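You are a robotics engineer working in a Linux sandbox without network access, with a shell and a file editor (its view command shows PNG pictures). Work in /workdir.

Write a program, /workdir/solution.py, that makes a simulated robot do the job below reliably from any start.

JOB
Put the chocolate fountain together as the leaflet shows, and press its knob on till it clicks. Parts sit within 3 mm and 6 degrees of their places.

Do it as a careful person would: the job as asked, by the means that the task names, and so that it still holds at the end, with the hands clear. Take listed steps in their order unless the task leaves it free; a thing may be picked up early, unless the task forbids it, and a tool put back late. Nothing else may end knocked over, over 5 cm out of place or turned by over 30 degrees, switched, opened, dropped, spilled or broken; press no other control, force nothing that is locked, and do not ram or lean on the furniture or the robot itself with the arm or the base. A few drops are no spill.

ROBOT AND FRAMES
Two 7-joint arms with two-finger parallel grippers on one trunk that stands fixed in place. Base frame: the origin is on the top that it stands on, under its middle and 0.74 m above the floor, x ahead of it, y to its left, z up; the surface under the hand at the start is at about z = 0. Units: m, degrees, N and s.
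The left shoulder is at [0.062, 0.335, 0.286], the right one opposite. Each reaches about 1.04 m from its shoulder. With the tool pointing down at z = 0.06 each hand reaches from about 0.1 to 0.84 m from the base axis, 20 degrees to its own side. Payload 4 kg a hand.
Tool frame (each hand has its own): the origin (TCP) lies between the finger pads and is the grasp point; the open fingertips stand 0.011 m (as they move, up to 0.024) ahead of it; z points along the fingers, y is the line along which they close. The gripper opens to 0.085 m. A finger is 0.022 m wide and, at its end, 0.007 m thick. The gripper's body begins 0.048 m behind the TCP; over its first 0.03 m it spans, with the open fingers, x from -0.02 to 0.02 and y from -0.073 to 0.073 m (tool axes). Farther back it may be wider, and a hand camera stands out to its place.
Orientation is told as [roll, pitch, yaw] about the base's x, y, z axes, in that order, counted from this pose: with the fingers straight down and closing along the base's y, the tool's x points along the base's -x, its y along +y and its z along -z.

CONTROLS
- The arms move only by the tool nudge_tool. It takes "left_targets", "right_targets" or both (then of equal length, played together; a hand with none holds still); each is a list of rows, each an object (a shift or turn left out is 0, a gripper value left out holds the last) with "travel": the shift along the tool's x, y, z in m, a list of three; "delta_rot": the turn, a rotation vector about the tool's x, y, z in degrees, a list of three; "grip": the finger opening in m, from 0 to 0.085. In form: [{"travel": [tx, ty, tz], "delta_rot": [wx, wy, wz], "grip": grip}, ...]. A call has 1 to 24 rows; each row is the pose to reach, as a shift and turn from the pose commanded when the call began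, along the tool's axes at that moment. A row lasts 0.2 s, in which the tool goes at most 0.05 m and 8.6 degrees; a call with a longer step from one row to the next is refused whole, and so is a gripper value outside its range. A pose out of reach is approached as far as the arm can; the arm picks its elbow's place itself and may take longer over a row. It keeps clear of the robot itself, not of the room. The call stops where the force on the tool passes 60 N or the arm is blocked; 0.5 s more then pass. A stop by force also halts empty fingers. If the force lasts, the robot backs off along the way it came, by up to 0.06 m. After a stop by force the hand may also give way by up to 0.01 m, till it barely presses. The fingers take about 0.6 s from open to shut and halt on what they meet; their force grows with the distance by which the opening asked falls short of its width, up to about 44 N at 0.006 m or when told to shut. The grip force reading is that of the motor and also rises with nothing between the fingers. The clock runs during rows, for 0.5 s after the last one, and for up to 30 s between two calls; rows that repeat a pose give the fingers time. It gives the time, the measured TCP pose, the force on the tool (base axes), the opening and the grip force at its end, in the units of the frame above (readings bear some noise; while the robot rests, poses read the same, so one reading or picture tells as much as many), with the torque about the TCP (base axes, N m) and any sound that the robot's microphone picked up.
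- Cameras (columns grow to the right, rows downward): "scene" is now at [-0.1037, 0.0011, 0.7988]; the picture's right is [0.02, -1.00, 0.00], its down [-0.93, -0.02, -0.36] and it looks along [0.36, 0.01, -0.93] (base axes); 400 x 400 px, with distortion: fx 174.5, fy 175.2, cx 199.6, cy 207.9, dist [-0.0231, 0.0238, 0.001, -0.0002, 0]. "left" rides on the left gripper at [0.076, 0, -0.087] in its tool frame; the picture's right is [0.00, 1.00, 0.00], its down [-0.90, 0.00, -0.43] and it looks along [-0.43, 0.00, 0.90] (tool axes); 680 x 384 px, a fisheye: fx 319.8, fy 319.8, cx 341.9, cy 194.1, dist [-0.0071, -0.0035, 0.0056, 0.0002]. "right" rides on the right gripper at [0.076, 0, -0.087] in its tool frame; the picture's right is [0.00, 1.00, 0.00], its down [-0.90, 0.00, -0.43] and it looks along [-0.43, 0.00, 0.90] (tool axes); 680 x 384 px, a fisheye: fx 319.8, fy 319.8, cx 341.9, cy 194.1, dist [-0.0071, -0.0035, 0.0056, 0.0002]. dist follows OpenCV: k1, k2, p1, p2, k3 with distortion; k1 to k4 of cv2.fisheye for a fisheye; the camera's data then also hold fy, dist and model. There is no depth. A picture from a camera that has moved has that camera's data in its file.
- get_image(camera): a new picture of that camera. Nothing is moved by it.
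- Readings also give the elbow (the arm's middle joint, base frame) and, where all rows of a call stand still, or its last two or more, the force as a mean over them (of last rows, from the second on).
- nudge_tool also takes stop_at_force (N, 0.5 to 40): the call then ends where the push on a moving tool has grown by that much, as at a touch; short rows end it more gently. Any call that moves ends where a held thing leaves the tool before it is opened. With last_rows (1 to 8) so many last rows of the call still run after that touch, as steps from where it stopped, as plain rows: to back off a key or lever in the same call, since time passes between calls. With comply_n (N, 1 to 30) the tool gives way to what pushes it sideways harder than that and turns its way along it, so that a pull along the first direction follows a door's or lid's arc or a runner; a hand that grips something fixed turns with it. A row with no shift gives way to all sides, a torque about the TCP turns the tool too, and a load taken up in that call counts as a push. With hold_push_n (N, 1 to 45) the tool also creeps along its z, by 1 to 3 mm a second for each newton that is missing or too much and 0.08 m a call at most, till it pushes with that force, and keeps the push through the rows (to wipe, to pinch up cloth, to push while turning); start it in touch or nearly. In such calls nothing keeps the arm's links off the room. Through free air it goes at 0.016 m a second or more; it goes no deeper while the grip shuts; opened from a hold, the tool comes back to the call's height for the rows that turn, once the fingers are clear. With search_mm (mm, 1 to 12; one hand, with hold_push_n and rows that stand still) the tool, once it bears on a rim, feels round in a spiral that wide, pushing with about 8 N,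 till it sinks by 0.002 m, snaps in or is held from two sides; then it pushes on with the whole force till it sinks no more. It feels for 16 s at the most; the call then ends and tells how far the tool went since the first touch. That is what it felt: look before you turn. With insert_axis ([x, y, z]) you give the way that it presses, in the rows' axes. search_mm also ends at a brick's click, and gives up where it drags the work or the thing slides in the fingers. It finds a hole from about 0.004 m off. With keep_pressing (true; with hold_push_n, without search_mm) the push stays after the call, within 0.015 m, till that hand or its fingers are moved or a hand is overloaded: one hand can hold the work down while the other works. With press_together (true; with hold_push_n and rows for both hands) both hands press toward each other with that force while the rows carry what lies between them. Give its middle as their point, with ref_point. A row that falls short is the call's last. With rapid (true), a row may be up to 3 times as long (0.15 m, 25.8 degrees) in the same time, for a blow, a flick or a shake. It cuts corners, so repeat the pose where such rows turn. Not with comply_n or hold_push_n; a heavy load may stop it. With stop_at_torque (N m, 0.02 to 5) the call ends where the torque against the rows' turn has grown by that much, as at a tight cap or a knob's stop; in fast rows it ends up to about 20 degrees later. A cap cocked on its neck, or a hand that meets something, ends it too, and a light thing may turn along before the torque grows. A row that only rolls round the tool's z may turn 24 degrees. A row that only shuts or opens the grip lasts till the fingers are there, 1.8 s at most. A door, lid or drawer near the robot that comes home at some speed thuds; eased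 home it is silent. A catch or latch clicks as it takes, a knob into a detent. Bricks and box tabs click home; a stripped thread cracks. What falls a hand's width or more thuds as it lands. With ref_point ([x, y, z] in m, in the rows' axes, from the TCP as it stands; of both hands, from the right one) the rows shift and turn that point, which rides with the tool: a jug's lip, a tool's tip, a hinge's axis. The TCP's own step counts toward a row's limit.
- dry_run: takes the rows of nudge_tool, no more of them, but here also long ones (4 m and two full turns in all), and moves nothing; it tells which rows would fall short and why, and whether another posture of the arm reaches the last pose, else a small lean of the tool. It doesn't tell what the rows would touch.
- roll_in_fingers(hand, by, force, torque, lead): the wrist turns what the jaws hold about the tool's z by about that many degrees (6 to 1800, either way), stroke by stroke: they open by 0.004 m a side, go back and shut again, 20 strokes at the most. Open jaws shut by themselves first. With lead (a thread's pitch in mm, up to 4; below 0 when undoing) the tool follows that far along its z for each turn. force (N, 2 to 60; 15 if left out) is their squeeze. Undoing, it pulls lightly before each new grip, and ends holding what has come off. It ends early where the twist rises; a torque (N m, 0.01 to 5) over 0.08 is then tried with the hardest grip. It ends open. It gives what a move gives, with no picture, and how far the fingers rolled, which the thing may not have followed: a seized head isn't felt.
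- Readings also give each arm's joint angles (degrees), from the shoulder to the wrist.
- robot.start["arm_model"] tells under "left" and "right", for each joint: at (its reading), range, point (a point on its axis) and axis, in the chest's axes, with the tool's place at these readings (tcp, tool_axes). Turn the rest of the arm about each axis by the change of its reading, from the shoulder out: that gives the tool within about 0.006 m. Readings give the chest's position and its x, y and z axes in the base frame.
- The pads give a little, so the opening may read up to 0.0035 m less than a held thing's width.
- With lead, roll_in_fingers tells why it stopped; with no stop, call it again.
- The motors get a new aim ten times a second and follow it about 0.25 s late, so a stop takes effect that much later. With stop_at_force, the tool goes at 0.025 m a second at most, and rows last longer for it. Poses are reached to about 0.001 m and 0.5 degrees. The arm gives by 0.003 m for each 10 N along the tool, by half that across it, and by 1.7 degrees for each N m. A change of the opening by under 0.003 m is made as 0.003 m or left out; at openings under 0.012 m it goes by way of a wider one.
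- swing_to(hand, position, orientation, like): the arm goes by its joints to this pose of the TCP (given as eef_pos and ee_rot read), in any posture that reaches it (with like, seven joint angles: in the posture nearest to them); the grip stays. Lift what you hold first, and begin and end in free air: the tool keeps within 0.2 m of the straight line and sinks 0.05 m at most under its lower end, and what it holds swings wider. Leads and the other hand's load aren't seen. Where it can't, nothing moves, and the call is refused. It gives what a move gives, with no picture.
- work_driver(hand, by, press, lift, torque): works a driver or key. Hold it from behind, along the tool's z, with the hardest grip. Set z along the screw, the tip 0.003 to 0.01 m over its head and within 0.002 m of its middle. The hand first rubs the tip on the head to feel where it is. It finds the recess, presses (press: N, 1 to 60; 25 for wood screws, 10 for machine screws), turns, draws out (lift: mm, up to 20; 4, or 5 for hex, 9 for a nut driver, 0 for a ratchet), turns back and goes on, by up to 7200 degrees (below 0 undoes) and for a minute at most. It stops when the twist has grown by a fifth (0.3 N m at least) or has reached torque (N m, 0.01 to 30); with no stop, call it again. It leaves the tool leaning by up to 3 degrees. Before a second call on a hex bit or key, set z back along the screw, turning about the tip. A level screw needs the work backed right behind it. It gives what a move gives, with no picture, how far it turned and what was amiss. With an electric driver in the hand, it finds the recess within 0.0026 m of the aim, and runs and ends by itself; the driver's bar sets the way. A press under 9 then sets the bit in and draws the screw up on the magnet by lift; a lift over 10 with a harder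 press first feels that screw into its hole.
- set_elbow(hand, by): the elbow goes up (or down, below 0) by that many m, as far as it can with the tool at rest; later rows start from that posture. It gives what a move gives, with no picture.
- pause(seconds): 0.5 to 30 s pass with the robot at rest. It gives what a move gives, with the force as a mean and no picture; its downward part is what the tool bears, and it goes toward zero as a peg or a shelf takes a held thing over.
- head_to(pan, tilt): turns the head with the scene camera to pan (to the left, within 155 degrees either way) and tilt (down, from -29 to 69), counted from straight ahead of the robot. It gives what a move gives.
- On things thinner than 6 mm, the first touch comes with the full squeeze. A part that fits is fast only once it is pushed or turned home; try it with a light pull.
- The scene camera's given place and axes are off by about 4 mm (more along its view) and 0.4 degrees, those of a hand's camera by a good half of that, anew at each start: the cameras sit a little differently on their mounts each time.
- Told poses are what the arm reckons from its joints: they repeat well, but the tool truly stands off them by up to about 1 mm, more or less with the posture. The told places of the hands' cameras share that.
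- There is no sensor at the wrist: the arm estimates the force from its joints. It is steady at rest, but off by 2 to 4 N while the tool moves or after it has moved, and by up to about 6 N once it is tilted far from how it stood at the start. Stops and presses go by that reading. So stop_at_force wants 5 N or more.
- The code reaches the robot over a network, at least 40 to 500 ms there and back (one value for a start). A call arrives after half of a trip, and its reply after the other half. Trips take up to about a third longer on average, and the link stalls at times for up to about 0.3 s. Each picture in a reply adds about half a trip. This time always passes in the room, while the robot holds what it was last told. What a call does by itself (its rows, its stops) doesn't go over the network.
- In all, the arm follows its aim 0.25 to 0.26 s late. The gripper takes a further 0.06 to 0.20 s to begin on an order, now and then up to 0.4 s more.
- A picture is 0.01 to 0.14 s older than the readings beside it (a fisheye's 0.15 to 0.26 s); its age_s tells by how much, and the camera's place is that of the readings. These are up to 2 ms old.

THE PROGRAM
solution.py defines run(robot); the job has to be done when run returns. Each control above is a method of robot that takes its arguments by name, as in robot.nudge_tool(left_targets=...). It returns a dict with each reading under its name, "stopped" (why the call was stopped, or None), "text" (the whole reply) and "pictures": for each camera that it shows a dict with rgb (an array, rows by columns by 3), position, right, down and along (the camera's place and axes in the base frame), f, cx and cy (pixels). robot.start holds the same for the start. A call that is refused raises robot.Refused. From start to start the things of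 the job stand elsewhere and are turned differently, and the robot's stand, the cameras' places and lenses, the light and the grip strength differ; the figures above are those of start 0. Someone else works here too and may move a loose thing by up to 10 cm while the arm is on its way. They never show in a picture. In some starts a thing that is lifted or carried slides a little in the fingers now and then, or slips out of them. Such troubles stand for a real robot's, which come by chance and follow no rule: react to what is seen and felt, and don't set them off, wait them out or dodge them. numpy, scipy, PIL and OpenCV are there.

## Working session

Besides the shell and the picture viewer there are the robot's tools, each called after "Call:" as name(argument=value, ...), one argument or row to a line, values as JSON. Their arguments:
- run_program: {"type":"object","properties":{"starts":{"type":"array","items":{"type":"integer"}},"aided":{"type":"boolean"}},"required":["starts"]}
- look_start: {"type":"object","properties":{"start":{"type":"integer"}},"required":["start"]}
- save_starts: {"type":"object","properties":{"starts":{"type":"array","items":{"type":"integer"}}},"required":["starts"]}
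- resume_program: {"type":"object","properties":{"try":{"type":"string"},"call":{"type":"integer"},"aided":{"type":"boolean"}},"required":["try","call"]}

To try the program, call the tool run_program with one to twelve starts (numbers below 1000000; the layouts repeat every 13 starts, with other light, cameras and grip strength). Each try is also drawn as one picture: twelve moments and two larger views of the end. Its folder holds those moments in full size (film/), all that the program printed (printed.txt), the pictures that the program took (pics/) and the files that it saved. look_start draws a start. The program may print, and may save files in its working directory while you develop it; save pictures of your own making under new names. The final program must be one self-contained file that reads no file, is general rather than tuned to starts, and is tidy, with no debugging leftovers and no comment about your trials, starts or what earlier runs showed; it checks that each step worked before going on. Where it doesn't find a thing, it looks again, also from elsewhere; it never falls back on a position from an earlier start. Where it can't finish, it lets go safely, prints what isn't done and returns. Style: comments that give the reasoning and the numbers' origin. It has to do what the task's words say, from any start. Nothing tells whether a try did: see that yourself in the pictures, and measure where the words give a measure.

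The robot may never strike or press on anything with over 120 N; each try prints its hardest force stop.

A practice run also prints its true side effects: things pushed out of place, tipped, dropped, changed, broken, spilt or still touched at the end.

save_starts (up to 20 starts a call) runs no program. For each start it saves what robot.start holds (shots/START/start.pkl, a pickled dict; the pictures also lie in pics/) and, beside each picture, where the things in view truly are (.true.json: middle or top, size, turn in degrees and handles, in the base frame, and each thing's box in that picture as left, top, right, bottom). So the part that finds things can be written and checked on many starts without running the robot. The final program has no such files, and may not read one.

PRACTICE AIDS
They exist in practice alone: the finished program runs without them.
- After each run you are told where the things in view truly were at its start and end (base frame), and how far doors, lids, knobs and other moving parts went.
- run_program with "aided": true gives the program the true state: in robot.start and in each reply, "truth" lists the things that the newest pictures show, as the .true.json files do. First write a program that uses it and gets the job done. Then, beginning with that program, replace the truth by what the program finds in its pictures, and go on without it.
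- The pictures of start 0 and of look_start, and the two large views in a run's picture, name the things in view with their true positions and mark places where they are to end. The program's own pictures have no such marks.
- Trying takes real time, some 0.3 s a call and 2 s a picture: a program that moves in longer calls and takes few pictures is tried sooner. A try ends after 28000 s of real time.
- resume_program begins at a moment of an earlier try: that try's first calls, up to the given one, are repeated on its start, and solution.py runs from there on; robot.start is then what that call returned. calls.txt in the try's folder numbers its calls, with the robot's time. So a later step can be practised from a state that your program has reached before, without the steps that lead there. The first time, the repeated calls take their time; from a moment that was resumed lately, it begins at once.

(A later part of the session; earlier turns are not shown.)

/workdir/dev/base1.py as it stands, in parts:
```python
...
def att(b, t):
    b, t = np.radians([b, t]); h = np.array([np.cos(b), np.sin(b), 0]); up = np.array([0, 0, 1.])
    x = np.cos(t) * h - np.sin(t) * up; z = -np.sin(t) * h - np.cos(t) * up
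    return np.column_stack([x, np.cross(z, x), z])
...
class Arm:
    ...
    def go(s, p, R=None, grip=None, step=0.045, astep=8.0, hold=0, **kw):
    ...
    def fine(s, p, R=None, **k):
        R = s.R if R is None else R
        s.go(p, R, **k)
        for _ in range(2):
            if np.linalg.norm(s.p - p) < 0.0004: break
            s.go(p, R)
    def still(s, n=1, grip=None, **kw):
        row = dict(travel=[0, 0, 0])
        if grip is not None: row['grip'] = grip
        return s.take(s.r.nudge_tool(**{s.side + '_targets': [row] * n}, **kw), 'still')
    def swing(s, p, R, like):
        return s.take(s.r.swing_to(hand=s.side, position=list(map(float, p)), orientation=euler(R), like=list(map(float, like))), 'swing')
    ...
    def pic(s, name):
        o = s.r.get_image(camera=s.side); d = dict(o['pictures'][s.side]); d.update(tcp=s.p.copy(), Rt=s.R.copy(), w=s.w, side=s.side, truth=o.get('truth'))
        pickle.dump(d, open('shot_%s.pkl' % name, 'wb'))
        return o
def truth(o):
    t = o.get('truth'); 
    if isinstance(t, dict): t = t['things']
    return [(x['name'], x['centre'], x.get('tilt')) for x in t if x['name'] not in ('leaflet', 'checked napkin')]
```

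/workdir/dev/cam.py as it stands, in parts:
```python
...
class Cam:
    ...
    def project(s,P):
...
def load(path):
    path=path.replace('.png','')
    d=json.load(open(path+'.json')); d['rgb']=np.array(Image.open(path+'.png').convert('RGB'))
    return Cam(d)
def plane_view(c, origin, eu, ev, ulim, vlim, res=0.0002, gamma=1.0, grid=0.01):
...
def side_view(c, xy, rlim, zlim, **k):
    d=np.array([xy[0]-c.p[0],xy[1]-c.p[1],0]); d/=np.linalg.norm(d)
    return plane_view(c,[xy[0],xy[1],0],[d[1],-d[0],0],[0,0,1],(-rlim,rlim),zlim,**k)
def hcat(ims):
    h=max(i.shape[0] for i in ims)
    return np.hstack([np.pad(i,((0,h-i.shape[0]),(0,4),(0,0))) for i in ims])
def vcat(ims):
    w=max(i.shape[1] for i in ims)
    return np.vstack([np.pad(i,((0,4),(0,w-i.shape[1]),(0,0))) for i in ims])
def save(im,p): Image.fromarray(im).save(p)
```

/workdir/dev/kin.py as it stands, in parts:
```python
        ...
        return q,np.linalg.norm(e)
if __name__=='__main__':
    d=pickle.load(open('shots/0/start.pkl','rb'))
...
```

```bash
cd /workdir; head -32 runs/003_start0/printed.txt | cut -c1-190; ls runs/003_start0 | head -60 | tr '\n' ' '; cat > dev/shots.py <<'EOF'
import sys,pickle,glob,os; sys.path.insert(0,'dev')
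from cam import *
def sh(run,name): 
    f=glob.glob(f'runs/{run}*/**/shot_{name}.pkl',recursive=True)[0]
    return pickle.load(open(f,'rb'))
def sheet(run,names,out,cols=3,scale=1.0,gamma=1.0):
    ims=[]
    for n in names:
        im=np.ascontiguousarray(sh(run,n)['rgb'][::-1,::-1]); im=cv2.resize(im,None,fx=scale,fy=scale,interpolation=cv2.INTER_CUBIC if scale>1 else cv2.INTER_AREA)
        im=(255*(im/255.)**gamma).astype(np.uint8)
        cv2.putText(im,n,(4,14),0,0.5,(255,255,0),1); ims.append(im)
    save(vcat([hcat(ims[i:i+cols]) for i in range(0,len(ims),cols)]),out)
if __name__=='__main__':
    sheet(sys.argv[1],sys.argv[4:],'pics/s.png',int(sys.argv[2]),float(sys.argv[3]))
EOF
python3 - <<'EOF'
import sys; sys.path.insert(0,'dev')
from shots import *
for a in 'RL':
  for k in range(12):
    t=sh('003',f'{a}base{k}')['truth']; t=t['things'] if isinstance(t,dict) else t
    print(a,k,[x['centre'] for x in t if 'base' in x['name']])
EOF
python3 dev/shots.py 003 3 0.9 Rbase5 Rbase6 Rbase7 Rb3 Rb4 Rb7 Lb3 Lb5 Lb8 seeR0 seeR1 seeR2
```

```text
l init t 0.0 [0.3736 0.0488 0.3172] [0.0, 0.0, 0.0] F [0. 0. 0.] w 0.0851 0.1 J [ 24  18 -25  86   8  79 131]  
r init t 0.0 [ 0.3794 -0.3892  0.363 ] [0.0, 0.0, -0.1] F [0. 0. 0.] w 0.0851 0.0 J [102 -35  70  96  33  96 148]  
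r swing t 8.6 [ 0.3202 -0.2803  0.3199] [0.3, 0.0, -179.8] F [ 1.2 -1.3 -0.6] w 0.0851 0.1 J [  5  -5  -6 109   0  76 -10]  
l swing t 16.4 [0.3204 0.2799 0.3199] [0.1, -0.1, 179.8] F [ 1.8 -0.1 -0.1] w 0.0851 0.0 J [ -1  -5 -10 109  -1  76  -9]  
r go [0.249 0.023 0.313] t 18.6 [0.2496 0.0241 0.314 ] [0.1, 0.0, 179.7] F [ 1.8 -0.8 -1.4] w 0.0851 0.1 J [ 35  16 -36  89  10  78 -72]  
r go [0.2252 0.0228 0.2611] t 20.4 [0.225  0.0232 0.2625] [-0.3, 9.8, 134.8] F [0.4 0.1 0.1] w 0.0851 0.1 J [  52   19  -26   96   17   73 -128]  
r go [0.225  0.0347 0.2523] t 22.2 [0.2251 0.0339 0.251 ] [0.0, 19.9, 90.1] F [ 1.3 -0.6  0.5] w 0.0851 0.0 J [  61   30  -16   81   13   89 -168]  
r go [0.1972 0.0391 0.159 ] t 24.5 [0.1971 0.0392 0.1593] [0.2, 24.9, 150.4] F [1.  0.4 0. ] w 0.0851 0.1 J [  69   32  -26  103   37   68 -143]  
r go [0.2285 0.021  0.153 ] t 25.9 [0.2287 0.0211 0.1537] [-0.2, 0.2, 150.0] F [ 1.6 -1.1  0.6] w 0.0851 0.0 J [  39   26  -35  110   20   50 -114]  
r go [0.2461 0.0108 0.1433] t 27.3 [0.246  0.011  0.1432] [0.1, -24.8, 149.8] F [ 0.1 -0.7 -1.7] w 0.0851 0.1 J [ 10  38 -49 109   4  48 -86]  
r go [0.2464 0.0106 0.1272] t 28.7 [0.2464 0.0102 0.1268] [0.1, -45.2, 150.1] F [ 1.6  1.4 -1. ] w 0.0851 0.0 J [ -1  54 -54 106  -2  51 -72]  
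r go [0.2494 0.0273 0.1272] t 30.5 [0.2499 0.0274 0.1271] [0.2, -45.1, -170.3] F [ 1.2  2.1 -0.1] w 0.0851 0.0 J [ 19  64 -54  78  11  85 -58]  
r go [0.2349 0.0247 0.1875] t 32.2 [0.2346 0.0241 0.1876] [-0.5, -9.7, -170.0] F [ 1.1 -1.5 -1.5] w 0.0851 0.1 J [ 22  35 -56 100  22  65 -73]  
r go [0.2264 0.0268 0.213 ] t 34.4 [0.2265 0.0273 0.2127] [0.0, -0.2, -109.9] F [ 0.8 -1.  -0.2] w 0.0851 0.0 J [ 19  36 -72 102  37  70 -32]  
r go [0.223  0.0265 0.263 ] t 36.4 [0.2235 0.0265 0.2633] [0.0, 0.1, -60.0] F [ 1.7  0.8 -0.2] w 0.0851 0.1 J [ 15  42 -88  97  42  83  11]  
r go [0.2434 0.0384 0.313 ] t 39.3 [0.2425 0.0382 0.3129] [-0.2, -0.1, -140.2] F [ 0.9 -0.8 -0.8] w 0.0851 0.0 J [ 20  28 -67  87  25  82 -48]  
r go [ 0.32 -0.28  0.32] t 41.7 [ 0.3209 -0.28    0.3217] [0.1, 0.2, -179.8] F [ 1.2 -0.3  0. ] w 0.0851 0.1 J [-42  -7 -46 108  -5  77  -2]  
l go [0.249 0.023 0.313] t 44.2 [0.2497 0.0235 0.3122] [-0.1, 0.1, 180.0] F [1.6 0.9 1. ] w 0.0851 0.0 J [ 27  11 -37  96   7  76 -65]  
l go [0.2252 0.0232 0.2611] t 46.9 [0.2256 0.0226 0.2618] [0.0, 9.9, -134.6] F [ 2.1 -0.8  0.4] w 0.0851 0.0 J [  44   14  -31  103   16   71 -126]  
l go [0.225  0.0113 0.2523] t 48.8 [0.2246 0.011  0.2518] [0.1, 20.0, -90.2] F [ 1.7 -0.6  1.9] w 0.0851 0.0 J [  55   25  -20   90   14   86 -168]  
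l go [0.1972 0.0069 0.159 ] t 51.0 [0.1965 0.0074 0.1592] [-0.1, 25.0, -150.1] F [ 1.7 -0.5  0.8] w 0.0851 0.2 J [  64   28  -30  112   38   65 -146]  
l go [0.2285 0.025  0.153 ] t 52.6 [0.2291 0.0248 0.1528] [0.1, 0.0, -150.0] F [ 0.6 -0.4  0.1] w 0.0851 0.0 J [  30   23  -40  117   20   47 -112]  
l go [0.2461 0.0352 0.1433] t 54.0 [0.2459 0.035  0.1435] [0.1, -25.0, -150.1] F [0.  1.1 1.8] w 0.0851 0.0 J [  2  36 -52 114   4  47 -82]  
l go [0.2464 0.0354 0.1272] t 55.2 [0.2473 0.0351 0.127 ] [-0.2, -45.2, -149.7] F [0.6 1.3 1.1] w 0.0851 0.0 J [ -9  54 -56 110   0  52 -70]  
l go [0.2494 0.0187 0.1272] t 57.1 [0.2491 0.0197 0.1272] [0.1, -44.9, 170.0] F [0.8 0.  1.6] w 0.0851 0.0 J [ 12  62 -56  86  14  83 -58]  
l go [0.2349 0.0213 0.1875] t 58.7 [0.2339 0.0202 0.1874] [-0.1, -9.9, 169.7] F [ 1.3  0.9 -0.3] w 0.0851 0.2 J [ 14  32 -60 106  22  63 -72]  
l go [0.2264 0.0192 0.213 ] t 61.0 [0.2274 0.02   0.2135] [0.1, -0.1, 110.3] F [0.7 0.  0.4] w 0.0851 0.0 J [  9  34 -78 110  36  68 -31]  
l go [0.223  0.0195 0.263 ] t 63.1 [0.2226 0.0191 0.2634] [0.1, -0.1, 59.9] F [ 0.7 -0.5  1.2] w 0.0851 0.0 J [  7  42 -96 104  42  84  10]  
l go [0.2434 0.0076 0.313 ] t 66.0 [0.2427 0.0074 0.3131] [0.0, 0.1, 140.1] F [ 0.7 -0.5 -0.1] w 0.0851 0.1 J [  8  24 -75  94  24  80 -46]  
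l go [0.32 0.28 0.32] t 68.1 [0.3203 0.2808 0.3191] [0.1, 0.1, -179.9] F [-0.6 -0.2  0.7] w 0.0851 0.0 J [-43  -7 -46 108  -5  76  -2]  
r go [ 0.224 -0.28   0.213] t 69.5 [ 0.2241 -0.2804  0.2132] [0.2, 0.0, 179.8] F [ 0.2 -1.4  0.3] w 0.0851 0.1 J [-41 -17 -42 135 -13  59   7]  
r go [ 0.174 -0.26   0.133] t 71.6 [ 0.1918 -0.2666  0.1606] [0.3, -0.1, 179.8] F [ 0.6 -1.  -0.5] w 0.0851 0.0 J [-62 -26 -58 145 -28  53  25]  
calls.txt film film.png pics printed.txt shot_Lb0.pkl shot_Lb1.pkl shot_Lb2.pkl shot_Lb3.pkl shot_Lb4.pkl shot_Lb5.pkl shot_Lb6.pkl shot_Lb7.pkl shot_Lb8.pkl shot_Lbase0.pkl shot_Lbase1.pkl shot_Lbase10.pkl shot_Lbase11.pkl shot_Lbase2.pkl shot_Lbase3.pkl shot_Lbase4.pkl shot_Lbase5.pkl shot_Lbase6.pkl shot_Lbase7.pkl shot_Lbase8.pkl shot_Lbase9.pkl shot_Lhome.pkl shot_Rb0.pkl shot_Rb1.pkl shot_Rb2.pkl shot_Rb3.pkl shot_Rb4.pkl shot_Rb5.pkl shot_Rb6.pkl shot_Rb7.pkl shot_Rb8.pkl shot_Rb9.pkl shot_Rbase0.pkl shot_Rbase1.pkl shot_Rbase10.pkl shot_Rbase11.pkl shot_Rbase2.pkl shot_Rbase3.pkl shot_Rbase4.pkl shot_Rbase5.pkl shot_Rbase6.pkl shot_Rbase7.pkl shot_Rbase8.pkl shot_Rbase9.pkl shot_Rhome.pkl shot_seeR0.pkl shot_seeR1.pkl shot_seeR2.pkl solution.py R 0 [[0.225, 0.023, 0.056]]
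R 1 [[0.225, 0.023, 0.056]]
R 2 [[0.225, 0.023, 0.056]]
R 3 [[0.177, 0.049, 0.056]]
R 4 [[0.155, 0.06, 0.056]]
R 5 [[0.155, 0.06, 0.056]]
R 6 [[0.155, 0.06, 0.056]]
R 7 [[0.155, 0.06, 0.056]]
R 8 [[0.155, 0.06, 0.056]]
R 9 [[0.155, 0.06, 0.056]]
R 10 [[0.155, 0.06, 0.056]]
R 11 [[0.155, 0.06, 0.056]]
L 0 [[0.155, 0.06, 0.056]]
L 1 [[0.155, 0.06, 0.056]]
L 2 [[0.155, 0.06, 0.056]]
L 3 [[0.155, 0.06, 0.056]]
L 4 [[0.155, 0.06, 0.056]]
L 5 [[0.155, 0.06, 0.056]]
L 6 [[0.155, 0.06, 0.056]]
L 7 [[0.155, 0.06, 0.056]]
L 8 [[0.155, 0.06, 0.056]]
L 9 [[0.155, 0.06, 0.056]]
L 10 [[0.155, 0.06, 0.056]]
L 11 [[0.155, 0.06, 0.056]]
```

View /workdir/pics/s.png

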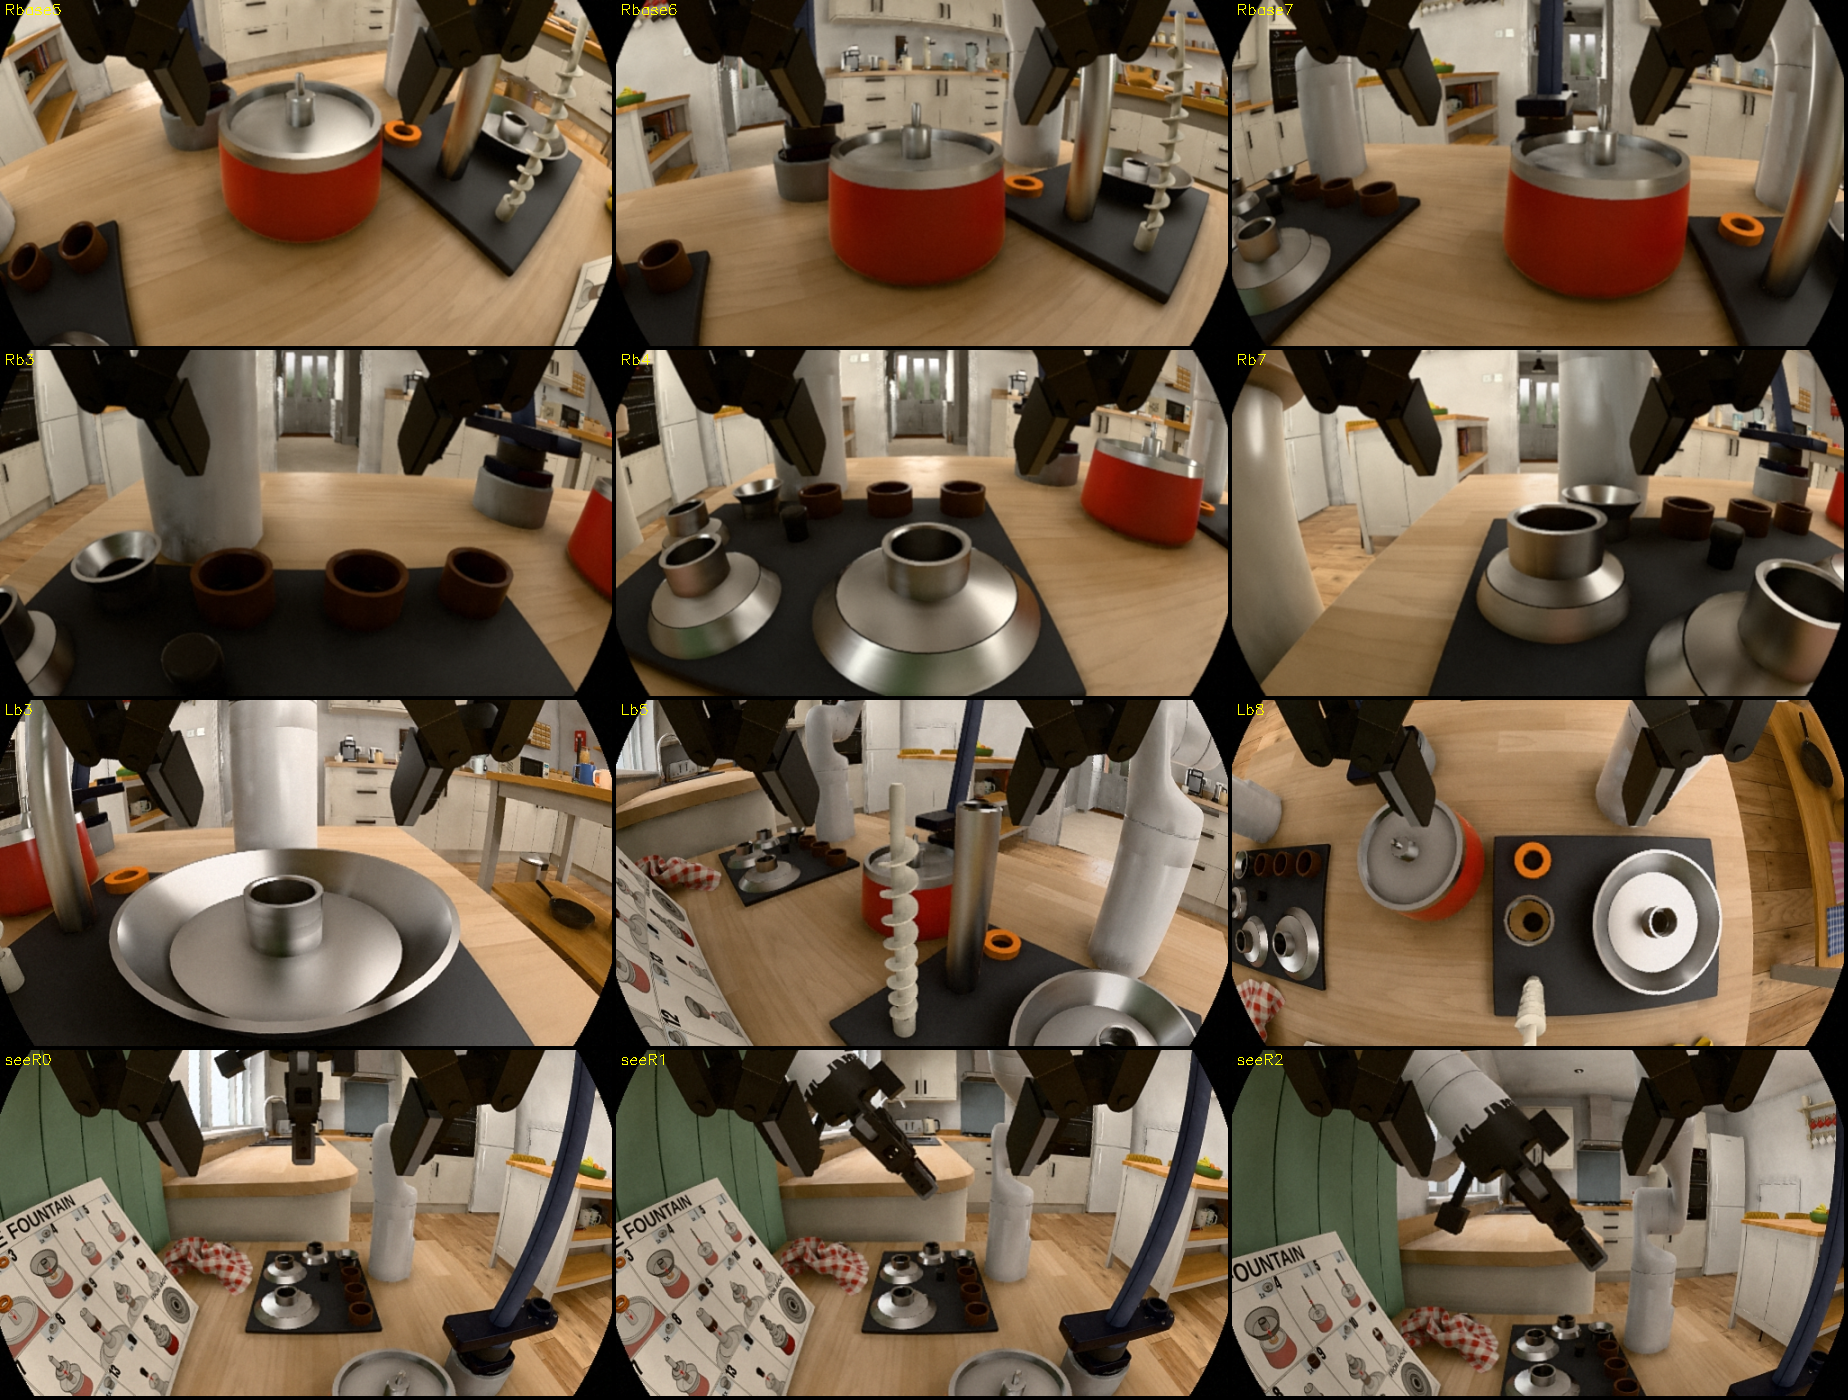

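```bash
cd /workdir; cat > dev/ba.py <<'EOF'
import sys; sys.path.insert(0,'dev')
from shots import *
from scipy.optimize import least_squares
from scipy.spatial.transform import Rotation as Rot
def corrected(d,x):
    c=Cam(d); c.p=c.p+c.R.T@x[:3]; c.R=Rot.from_rotvec(x[3:]).as_matrix().T@c.R; return c
def feats(d):
    g=cv2.cvtColor(d['rgb'],cv2.COLOR_RGB2GRAY); m=np.full(g.shape,255,np.uint8); m[235:,60:250]=0; m[235:,435:630]=0
    yy,xx=np.mgrid[:384,:680]; m[np.hypot(xx-342,yy-194)>335]=0
    k,de=cv2.SIFT_create(contrastThreshold=0.01,enable_precise_upscale=True).detectAndCompute(g,m); return np.array([p.pt for p in k]),de
def calib(ds):
    F=[feats(d) for d in ds]; C=[Cam(d) for d in ds]; M=[]
    bf=cv2.BFMatcher()
    for i in range(len(ds)):
        for j in range(i):
            if np.linalg.norm(C[i].p-C[j].p)<0.02: continue
            mm=[a for a,b in bf.knnMatch(F[i][1],F[j][1],k=2) if a.distance<0.7*b.distance]
            if not mm: continue
            a=C[i].ray(F[i][0][[m.queryIdx for m in mm]])@C[i].R.T; b=C[j].ray(F[j][0][[m.trainIdx for m in mm]])@C[j].R.T
            M.append((i,j,a,b))
    def res(x):
        cs=[corrected(d,x) for d in ds]; out=[]
        for i,j,a,b in M:
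            A=a@cs[i].R; B=b@cs[j].R; t=cs[i].p-cs[j].p; t/=np.linalg.norm(t)
            na=np.cross(t,A); nb=np.cross(t,B)
            out.append(np.sum(na*B,1)/np.sqrt(np.sum(na*na,1)+np.sum(nb*nb,1)+1e-9)*320)
        return np.concatenate(out)
    x=np.zeros(6)
    for s in (3,1,0.5):
        r=least_squares(res,x,loss='cauchy',f_scale=s,x_scale=[1e-3]*3+[3e-3]*3); x=r.x
    e=res(x); print(len(e),np.median(abs(e)),np.median(abs(res(x*0))),(x[:3]*1000).round(2),np.degrees(x[3:]).round(3))
    return x
if __name__=='__main__':
    X={}
    for a,n in (('R',10),('L',9)):
        names=[f'{a}base{k}' for k in range(12)]+[f'{a}b{k}' for k in range(n)]+[a+'home']
        ds=[sh('003',m) for m in names]
        X[a]=calib(ds); calib(ds[::2]); calib(ds[1::2])
    pickle.dump(X,open('dev/cal0.pkl','wb'))
EOF
time python3 dev/ba.py
cat > dev/v2.py <<'EOF'
import sys; sys.path.insert(0,'dev')
from ba import *
X=pickle.load(open('dev/cal0.pkl','rb'))
def C(n,run='003'):
    d=sh(run,n); return corrected(d,X[d['side'][0].upper()])
if __name__=='__main__':
    r1=[side_view(C('Lbase6'),(0.155,0.06),0.03,(0.06,0.125),res=0.00015),side_view(C('Rbase6'),(0.155,0.06),0.03,(0.06,0.125),res=0.00015),side_view(C('Lb5'),(0.305,0.197),0.02,(0.145,0.21),res=0.00015),side_view(C('Rb7'),(0.21,-0.288),0.02,(-0.01,0.055),res=0.00015,gamma=0.5),side_view(C('Rb7'),(0.155,-0.353),0.035,(-0.01,0.055),res=0.00015,gamma=0.5)]
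    c=C('seeR2'); d=sh('003','seeR2')
    from base1 import att
    R=att(0,40); p=np.array([0.2507,-0.0797,0.2698])
    r2=[plane_view(c,p,R[:,0],-R[:,2],(-0.09,0.12),(-0.04,0.2),res=0.0004,gamma=0.55),side_view(C('Rb7'),(0.227,-0.39),0.045,(-0.02,0.07),res=0.00015,gamma=0.8),side_view(C('Lb3'),(0.235,0.352),0.035,(-0.02,0.07),res=0.00015,gamma=0.8)]
    save(vcat([hcat(r1),hcat(r2)]),'pics/sv.png')
EOF
python3 dev/v2.py
```

```text
5817 8.27390331026555 8.534253886829687 [-0.29  1.3  -0.03] [0.029 0.094 0.205]
1227 21.66024538820302 21.542319753033038 [-1.51  1.01  0.23] [-0.076  0.225  0.141]
1196 6.769774748162707 6.8643759181444794 [-4.24  1.68  0.66] [0.297 0.729 0.24 ]
6284 5.496692542851211 5.503085182876491 [-3.04  0.94 -3.54] [ 0.184  0.23  -0.098]
1435 13.186818240416024 13.38915456666103 [-3.94  3.62 -4.13] [ 0.379  0.363 -0.481]
1304 12.66489107008909 13.836566401698255 [-0.76  2.69 -6.26] [ 0.393  0.037 -0.049]
real	0m33.660s
user	0m55.873s
sys	0m1.216s
```

View /workdir/pics/sv.png

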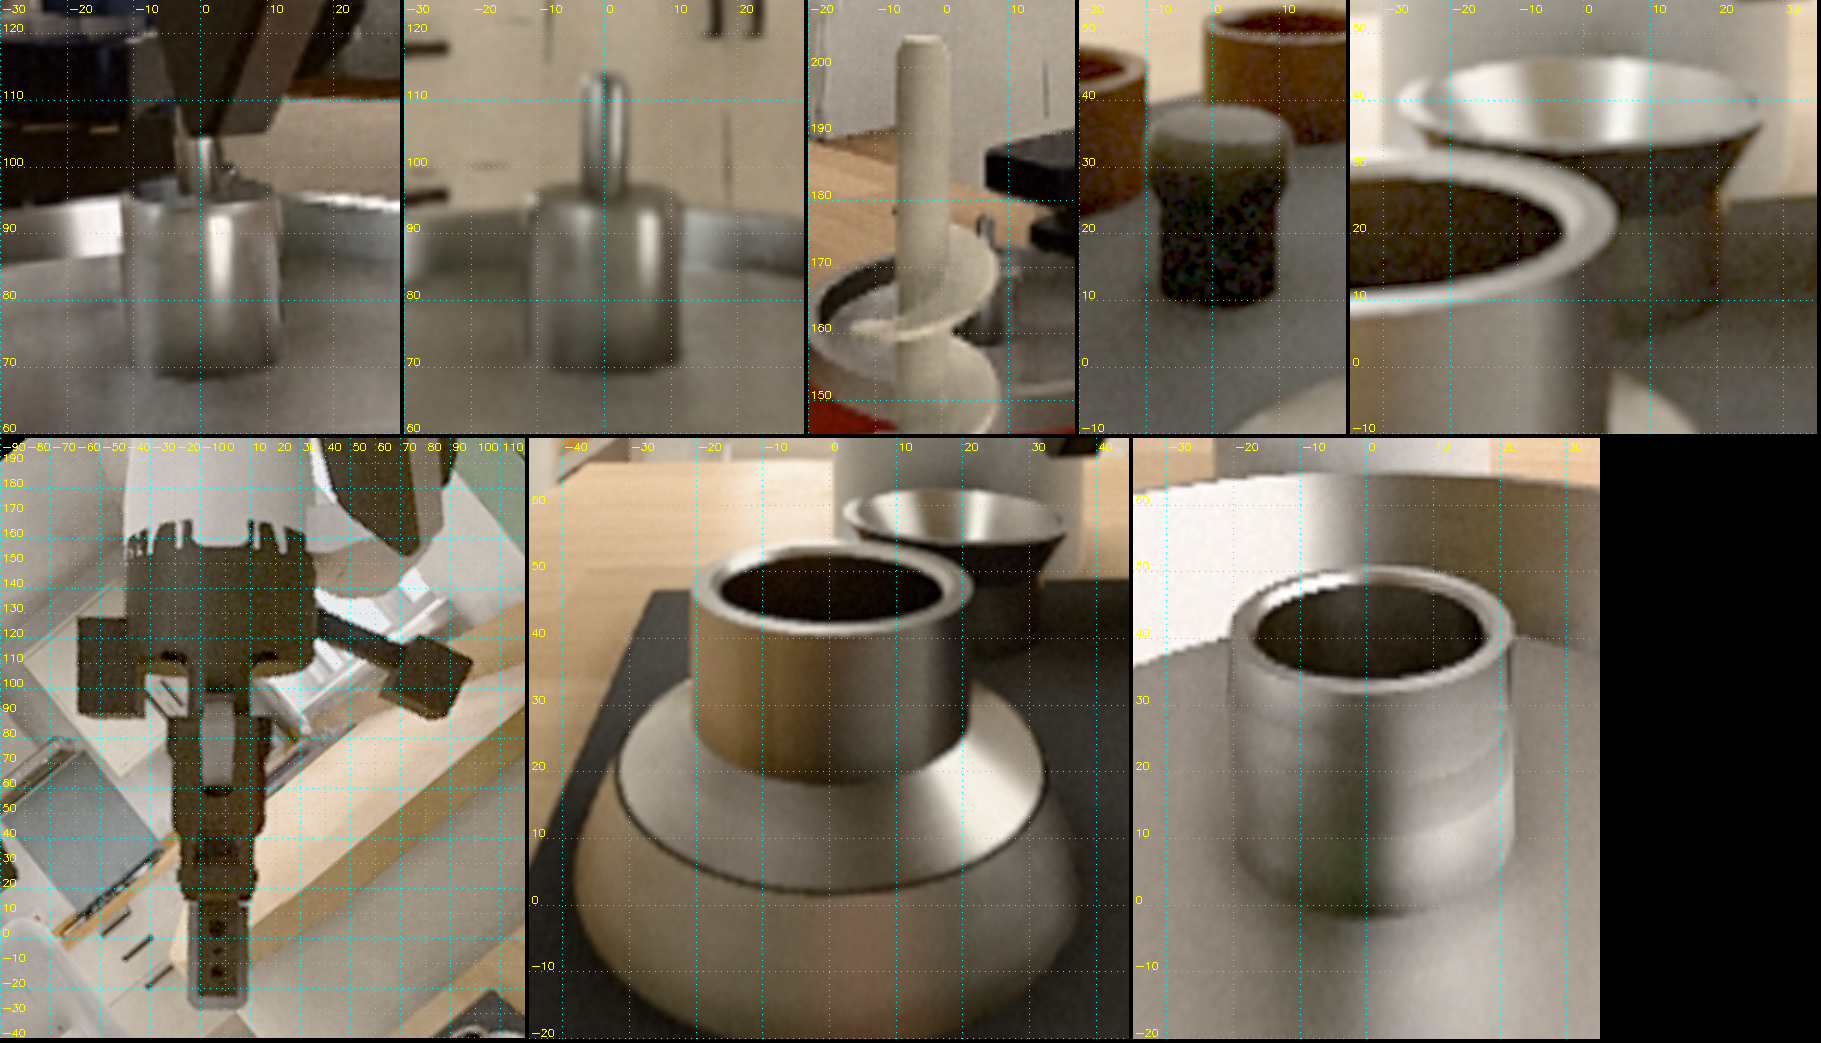

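```bash
cd /workdir; cat > dev/cfit.py <<'EOF'
import sys; sys.path.insert(0,'dev')
from shots import *
from scipy.optimize import least_squares
from scipy.spatial.transform import Rotation as Rot
from scipy.ndimage import map_coordinates
def corrected(d,x):
    c=Cam(d); c.p=c.p+c.R.T@x[:3]; c.R=Rot.from_rotvec(x[3:]).as_matrix().T@c.R; return c
def grads(rgb,s=0.8):
    f=cv2.GaussianBlur(rgb.astype(np.float32),(0,0),s)
    gx=cv2.Sobel(f,cv2.CV_32F,1,0,ksize=1)/2; gy=cv2.Sobel(f,cv2.CV_32F,0,1,ksize=1)/2
    return gx,gy
MASK=np.ones((384,680),bool); MASK[238:,50:250]=0; MASK[238:,435:640]=0
yy,xx=np.mgrid[:384,:680]; MASK[np.hypot(xx-342,yy-194)>330]=0; MASK[:4]=0; MASK[-4:]=0
def samp(im,uv):
    sh=uv.shape[:-1]; m=uv.reshape(-1,1,2).astype(np.float32)
    out=[cv2.remap(im,m[i:i+30000,:,0],m[i:i+30000,:,1],cv2.INTER_CUBIC) for i in range(0,len(m),30000)]
    return np.concatenate(out).reshape(sh+im.shape[2:])
def ok(uv):
    u=np.clip(np.round(uv[...,0]).astype(int),0,679); v=np.clip(np.round(uv[...,1]).astype(int),0,383); return MASK[v,u]
def circ(c,xy,r,z,a):
    P=np.stack([xy[0]+r*np.cos(a),xy[1]+r*np.sin(a),z+0*a],-1); uv=c.project(P)
    P2=np.stack([xy[0]+r*np.cos(a+.01),xy[1]+r*np.sin(a+.01),z+0*a],-1); t=c.project(P2)-uv; t/=np.linalg.norm(t,axis=-1,keepdims=True)
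    return uv,np.stack([t[...,1],-t[...,0]],-1)
def edges(G,uv,n,w):
    s=np.arange(-w,w+.01,.25); q=uv[:,None]+s[None,:,None]*n[:,None]
    g=np.linalg.norm(samp(G[0],q)*n[:,None,0:1]+samp(G[1],q)*n[:,None,1:2],axis=-1)
    pk=np.zeros_like(g,bool); pk[:,1:-1]=(g[:,1:-1]>g[:,2:])&(g[:,1:-1]>=g[:,:-2])
    sc=np.where(pk,np.sqrt(g)*np.exp(-0.5*(s/w*1.3)**2),0); k=np.clip(sc.argmax(1),1,len(s)-2); i=np.arange(len(k))
    a,b,c=g[i,k-1],g[i,k],g[i,k+1]; off=s[k]+.25*np.clip(0.5*(a-c)/(a-2*b+c-1e-9),-.5,.5)
    good=(sc.max(1)>0)&(b>5)&ok(uv)
    return uv+off[:,None]*n,good,b
POS=dict(base=(0.155,0.06),seal=(0.155,0.197),basin=(0.235,0.352),col=(0.23,0.197),s1=(0.155,-0.153),s2=(0.155,-0.219),s3=(0.155,-0.285),crown=(0.155,-0.353),large=(0.283,-0.188),mid=(0.295,-0.318),small=(0.227,-0.39),knob=(0.21,-0.288),auger=(0.305,0.197))
def names(a): return [f'{a}base{k}' for k in range(4 if a=='R' else 0,12)]+[f'{a}b{k}' for k in range(10 if a=='R' else 9)]
if __name__=='__main__':
    CI=[('seal',.022,.02),('basin',.088,.042),('col',.016,.18),('crown',.028,.038),('large',.06,.01),('mid',.048,.01),('small',.036,.01)]+[(s,.0205,.032) for s in ('s1','s2','s3')]+[(s,.0167,.046) for s in ('large','mid','small')]
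    X={}
    for a in 'RL':
        ds=[sh('003',m) for m in names(a)]; Gs=[grads(d['rgb']) for d in ds]
        x=np.array([0,.0013,0,0,0,0.]) if a=='R' else np.array([-.003,.001,-.003,.003,.004,0])
        for w in (5,4,3,3,2,2,1.5,1.5):
            obs=[]
            for i,d in enumerate(ds):
                c=corrected(d,x)
                for nme,r,z in CI:
                    if np.linalg.norm(np.r_[POS[nme],z]-c.p)>0.36: continue
                    an=np.linspace(0,2*np.pi,72,endpoint=False); uv,n=circ(c,POS[nme],r,z,an); e,g,b=edges(Gs[i],uv,n,w)
                    if g.sum()>20: obs.append((i,nme,r,z,an[g],e[g],n[g]))
            def res(x):
                cs=[corrected(d,x) for d in ds]
                return np.concatenate([np.sum((circ(cs[i],POS[nme],r,z,an)[0]-e)*n,1) for i,nme,r,z,an,e,n in obs])
            x=least_squares(res,x,loss='cauchy',f_scale=w/3,x_scale=[1e-3]*3+[3e-3]*3).x
            print(a,w,len(obs),np.median(abs(res(x))).round(3),(x[:3]*1000).round(2),np.degrees(x[3:]).round(3))
        X[a]=x
    pickle.dump(X,open('dev/cal0.pkl','wb'))
EOF
time python3 dev/cfit.py
cat > dev/rz.py <<'EOF'
import sys; sys.path.insert(0,'dev')
from cfit import *
X=pickle.load(open('dev/cal0.pkl','rb'))
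V=[]
for a in 'RL':
    for m in names(a):
        d=sh('003',m); V.append((m,corrected(d,X[a]),grads(d['rgb'])))
def rz(nme,rl,zl,res=.00025,dmax=.27):
    r=np.arange(rl[0],rl[1],res); z=np.arange(zl[1],zl[0],-res); R,Z,A=np.meshgrid(r,z,np.linspace(0,2*np.pi,36,endpoint=False)); S=0;N=1e-6
    for m,c,G in V:
        if np.linalg.norm(np.r_[POS[nme],np.mean(zl)]-c.p)>dmax or not ok(c.project(np.r_[POS[nme],np.mean(zl)])): continue
        uv,n=circ(c,POS[nme],R,Z,A); gx=samp(G[0],uv); gy=samp(G[1],uv)
        gn=np.linalg.norm(gx*n[...,0:1]+gy*n[...,1:2],axis=-1); gt=np.linalg.norm(gx*n[...,1:2]-gy*n[...,0:1],axis=-1)
        o=ok(uv); S=S+(np.sqrt(np.maximum(gn-2*gt,0))*o).sum(-1); N=N+o.sum(-1)
    S=S/N; im=(255*(S/S.max())**2).astype(np.uint8)
    from scipy.ndimage import maximum_filter
    pk=np.argwhere((S==maximum_filter(S,7))&(S>.4*S.max())); print(nme,[(round(r[j]*1000,1).item(),round(z[i]*1000,1).item(),round(float(S[i,j]),1)) for i,j in sorted(pk,key=lambda p:-S[p[0],p[1]])[:12]])
    im=cv2.cvtColor(cv2.resize(im,None,fx=2,fy=2),cv2.COLOR_GRAY2RGB); res/=2
    for a in np.arange(np.ceil(rl[0]/.01)*.01,rl[1],.01):
        x=int(round((a-rl[0])/res)); im[::6,min(x,im.shape[1]-1)]=(0,255,255); cv2.putText(im,'%d'%round(a*1000),(x+2,12),0,0.35,(255,255,0),1)
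    for a in np.arange(np.ceil(zl[0]/.01)*.01,zl[1],.01):
        y=int(round((zl[1]-a)/res)); im[min(y,im.shape[0]-1),::6]=(0,255,255); cv2.putText(im,'%d'%round(a*1000),(2,y-2),0,0.35,(255,255,0),1)
    cv2.putText(im,nme,(30,im.shape[0]-5),0,0.5,(255,0,0),1)
    return im
save(vcat([hcat([rz('base',(.002,.08),(.06,.118)),rz('basin',(.008,.092),(.005,.05)),rz('col',(.008,.022),(.17,.19)),rz('seal',(.008,.026),(.005,.026)),rz('s2',(.01,.026),(.005,.04))]),hcat([rz('large',(.01,.065),(.005,.052)),rz('mid',(.01,.053),(.005,.052)),rz('small',(.01,.042),(.005,.052)),rz('crown',(.01,.033),(.005,.045)),rz('knob',(.003,.016),(.005,.04))])]),'pics/sv.png')
EOF
time python3 dev/rz.py
```

```text
R 5 105 0.768 [-0.31  0.26  1.  ] [0.097 0.217 0.107]
R 4 104 0.664 [-0.31 -0.27  1.28] [0.023 0.246 0.104]
R 3 104 0.618 [-0.27 -0.48  1.39] [-0.024  0.238  0.104]
R 3 104 0.611 [-0.22 -0.58  1.41] [-0.046  0.227  0.107]
R 2 100 0.544 [-0.28 -0.72  1.51] [-0.079  0.231  0.097]
R 2 100 0.534 [-0.31 -0.77  1.53] [-0.09   0.236  0.098]
R 1.5 96 0.431 [-0.4  -0.92  1.61] [-0.126  0.243  0.092]
R 1.5 96 0.429 [-0.44 -0.97  1.66] [-0.136  0.248  0.096]
L 5 45 1.171 [-2.57 -0.04 -0.47] [0.09  0.153 0.033]
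L 4 45 0.906 [-2.04 -0.27  0.34] [0.082 0.074 0.019]
L 3 43 0.772 [-1.98 -0.54  0.61] [0.034 0.057 0.023]
L 3 43 0.773 [-1.96 -0.54  0.65] [0.037 0.057 0.022]
L 2 42 0.655 [-2.   -0.78  0.7 ] [-0.013  0.069  0.015]
L 2 42 0.653 [-2.04 -0.94  0.68] [-0.048  0.074  0.012]
L 1.5 38 0.551 [-2.16 -0.99  0.7 ] [-0.042  0.091  0.022]
L 1.5 36 0.533 [-2.21 -0.95  0.75] [-0.022  0.095  0.028]
base [(66.0, 80.2, 4.0), (60.0, 80.2, 3.5), (68.3, 70.2, 2.6), (57.5, 71.2, 2.5), (60.5, 66.2, 2.4), (55.0, 83.5, 2.2), (2.0, 92.7, 2.0), (2.3, 112.0, 2.0), (11.3, 94.5, 1.9), (65.5, 63.0, 1.8), (11.5, 70.0, 1.8), (53.3, 74.0, 1.8)]
basin [(87.8, 38.7, 4.6), (17.8, 42.0, 4.4), (16.8, 40.7, 4.4), (85.3, 41.5, 4.0), (90.5, 38.0, 3.7), (64.0, 14.0, 3.6), (67.0, 11.7, 3.3), (65.8, 16.7, 2.9), (67.8, 8.2, 2.5), (90.5, 30.0, 2.5), (65.8, 20.7, 2.4), (68.5, 6.2, 2.3)]
col [(13.3, 179.8, 5.2)]
seal [(12.5, 19.0, 6.9), (22.3, 19.7, 6.3), (17.5, 16.2, 3.6), (17.8, 22.2, 3.5), (10.3, 12.0, 2.8)]
s2 [(20.5, 31.7, 4.2), (18.0, 33.0, 3.9), (16.5, 31.0, 3.6)]
large [(16.3, 45.5, 5.5), (17.8, 46.7, 4.8), (20.5, 46.5, 4.7), (45.0, 23.0, 4.7), (60.0, 10.5, 3.2)]
mid [(16.3, 45.5, 5.4), (20.5, 46.5, 5.1), (18.8, 47.2, 4.5), (37.8, 22.7, 4.5), (20.8, 28.2, 2.4)]
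small [(16.8, 44.7, 5.3), (20.5, 46.2, 4.2), (30.5, 23.0, 3.6), (20.0, 44.0, 3.3)]
crown [(28.3, 38.2, 4.2), (25.3, 38.2, 4.0), (15.8, 24.7, 2.6), (13.8, 26.5, 2.0)]
knob [(9.0, 34.5, 2.0), (10.8, 31.5, 1.1), (3.0, 37.0, 1.0), (3.8, 33.0, 0.9), (9.3, 10.5, 0.8)]
real	0m8.399s
user	0m12.975s
sys	0m0.591s

real	0m34.949s
user	0m30.252s
sys	0m4.875s
```

View /workdir/pics/sv.png

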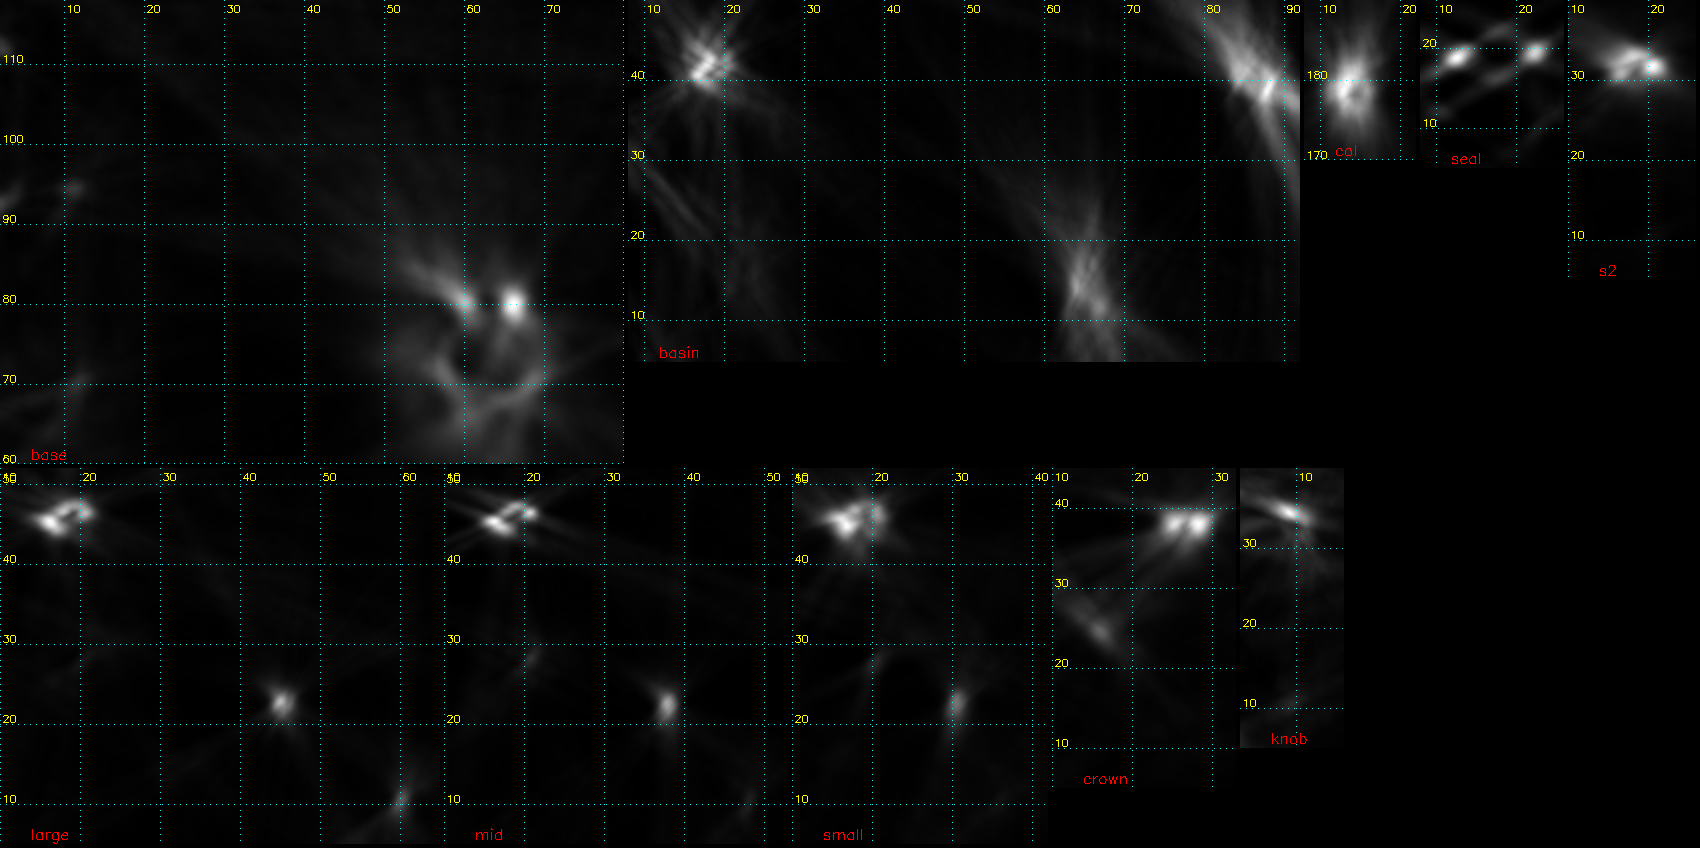

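```bash
cd /workdir
cat dev/base1.py > solution.py; cat >> solution.py <<'EOF'
UP = np.array([0, 0, 1.])
def tip(w): return 0.0247 - 0.057 * (1 - np.sqrt(1 - (w / 0.114 - 0.087) ** 2))
def where(robot, A, name, near=None):
    o = robot.get_image(camera='scene'); c = [np.array(t[1]) for t in truth(o) if name in t[0]]
    if near is not None: c.sort(key=lambda p: np.linalg.norm(p[:2] - near))
    return np.r_[c[0][:2], 0] if c else np.r_[near, 0]
def off(R, low, w, d):
    # TCP relative to the part's foot, so that the finger's lowest corner is `low` above the foot
    s = np.hypot(R[0, 2], R[1, 2]); c = -R[2, 2]
    g = (low + 0.011 * s + d * c) * UP
    return g - (tip(w) - d) * R[:, 2]
def job(robot, A, name, near, w, low, bp, bq, t, seat, top, carry, d=0.0115, wo=None, squeeze=0.0, tag=None, press=8, Rpre=None):
    tag = tag or name.split()[-1]
    P = where(robot, A, name, near) + 0.01 * UP
    R = att(bp, t); g = off(R, low, w, d); wo = wo or w + 0.018
    A.go([*(P + g)[:2], max(A.p[2], 0.25)], R, grip=wo)
    A.fine(P + g + 0.05 * UP, R); A.pic(tag + '_pre')
    A.go(P + g, R, stop_at_force=8); A.fine(P + g, R); A.pic(tag + '_at')
    A.still(1, grip=squeeze); A.pic(tag + '_grip')
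    g = A.p - P
    A.go(P + g + 0.03 * UP, R, step=0.02); A.pic(tag + '_up')
    A.go([*(P + g)[:2], carry + g[2]], R)
    B = where(robot, A, 'base', [0.2, 0.02])
    Q = att(bq, t); g = Q @ R.T @ g
    A.go(B + carry * UP + g, Q)
    A.fine(B + (top + 0.012) * UP + g, Q); A.pic(tag + '_hover')
    o = A.go(B + (seat - 0.004) * UP + g, Q, step=0.01, stop_at_force=press); o = A.pic(tag + '_down')
    print('  foot at', (A.p - g).round(4), truth(o))
    if (A.p - g)[2] > seat + 0.006:
        A.still(2, hold_push_n=10, search_mm=4, insert_axis=list(map(float, A.R.T @ -UP)))
        print('  foot at', (A.p - g).round(4))
        A.go([*A.p[:2], seat - 0.004 + g[2]], Q, step=0.01, stop_at_force=press); o = A.pic(tag + '_down2')
        print('  foot at', (A.p - g).round(4), truth(o))
    A.still(1, grip=wo)
    A.go(A.p - 0.04 * A.R[:, 2] + 0.01 * UP, Q); o = A.pic(tag + '_left')
    print('  ==', tag, [t for t in truth(o) if np.linalg.norm(np.array(t[1][:2]) - B[:2]) < 0.05])
    A.go([*A.p[:2], max(A.p[2], top + 0.08, 0.25)], Q)
def run(robot):
    L = Arm(robot, 'left'); R = Arm(robot, 'right')
    L.swing([0.33, 0.36, 0.32], att(200, 0), [-30, 10, -40, 105, 0, 75, 140])
    R.swing([0.25, -0.1, 0.30], att(170, 0), [20, 10, -30, 105, 0, 75, 120])
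    job(robot, R, 'seal', [.155, .197], 0.044, 0.0015, 180, 170, 0, 0.07, 0.112, 0.12, tag='seal', squeeze=0.041)
    R.go([0.3, -0.3, 0.3], att(160, -20))
    job(robot, L, 'basin', [.235, .352], 0.042, 0.008, 220, 225, -35, 0.08, 0.112, 0.225)
    job(robot, L, 'auger', [.305, .197], 0.008, 0.167, 180, 200, 0, 0.095, 0.112, 0.2, wo=0.04)
    job(robot, L, 'column', [.23, .197], 0.032, 0.145, 180, 200, 0, 0.095, 0.285, 0.30)
    L.go([0.3, 0.3, 0.36], att(220, -20))
EOF
```

```text
(no output)
```

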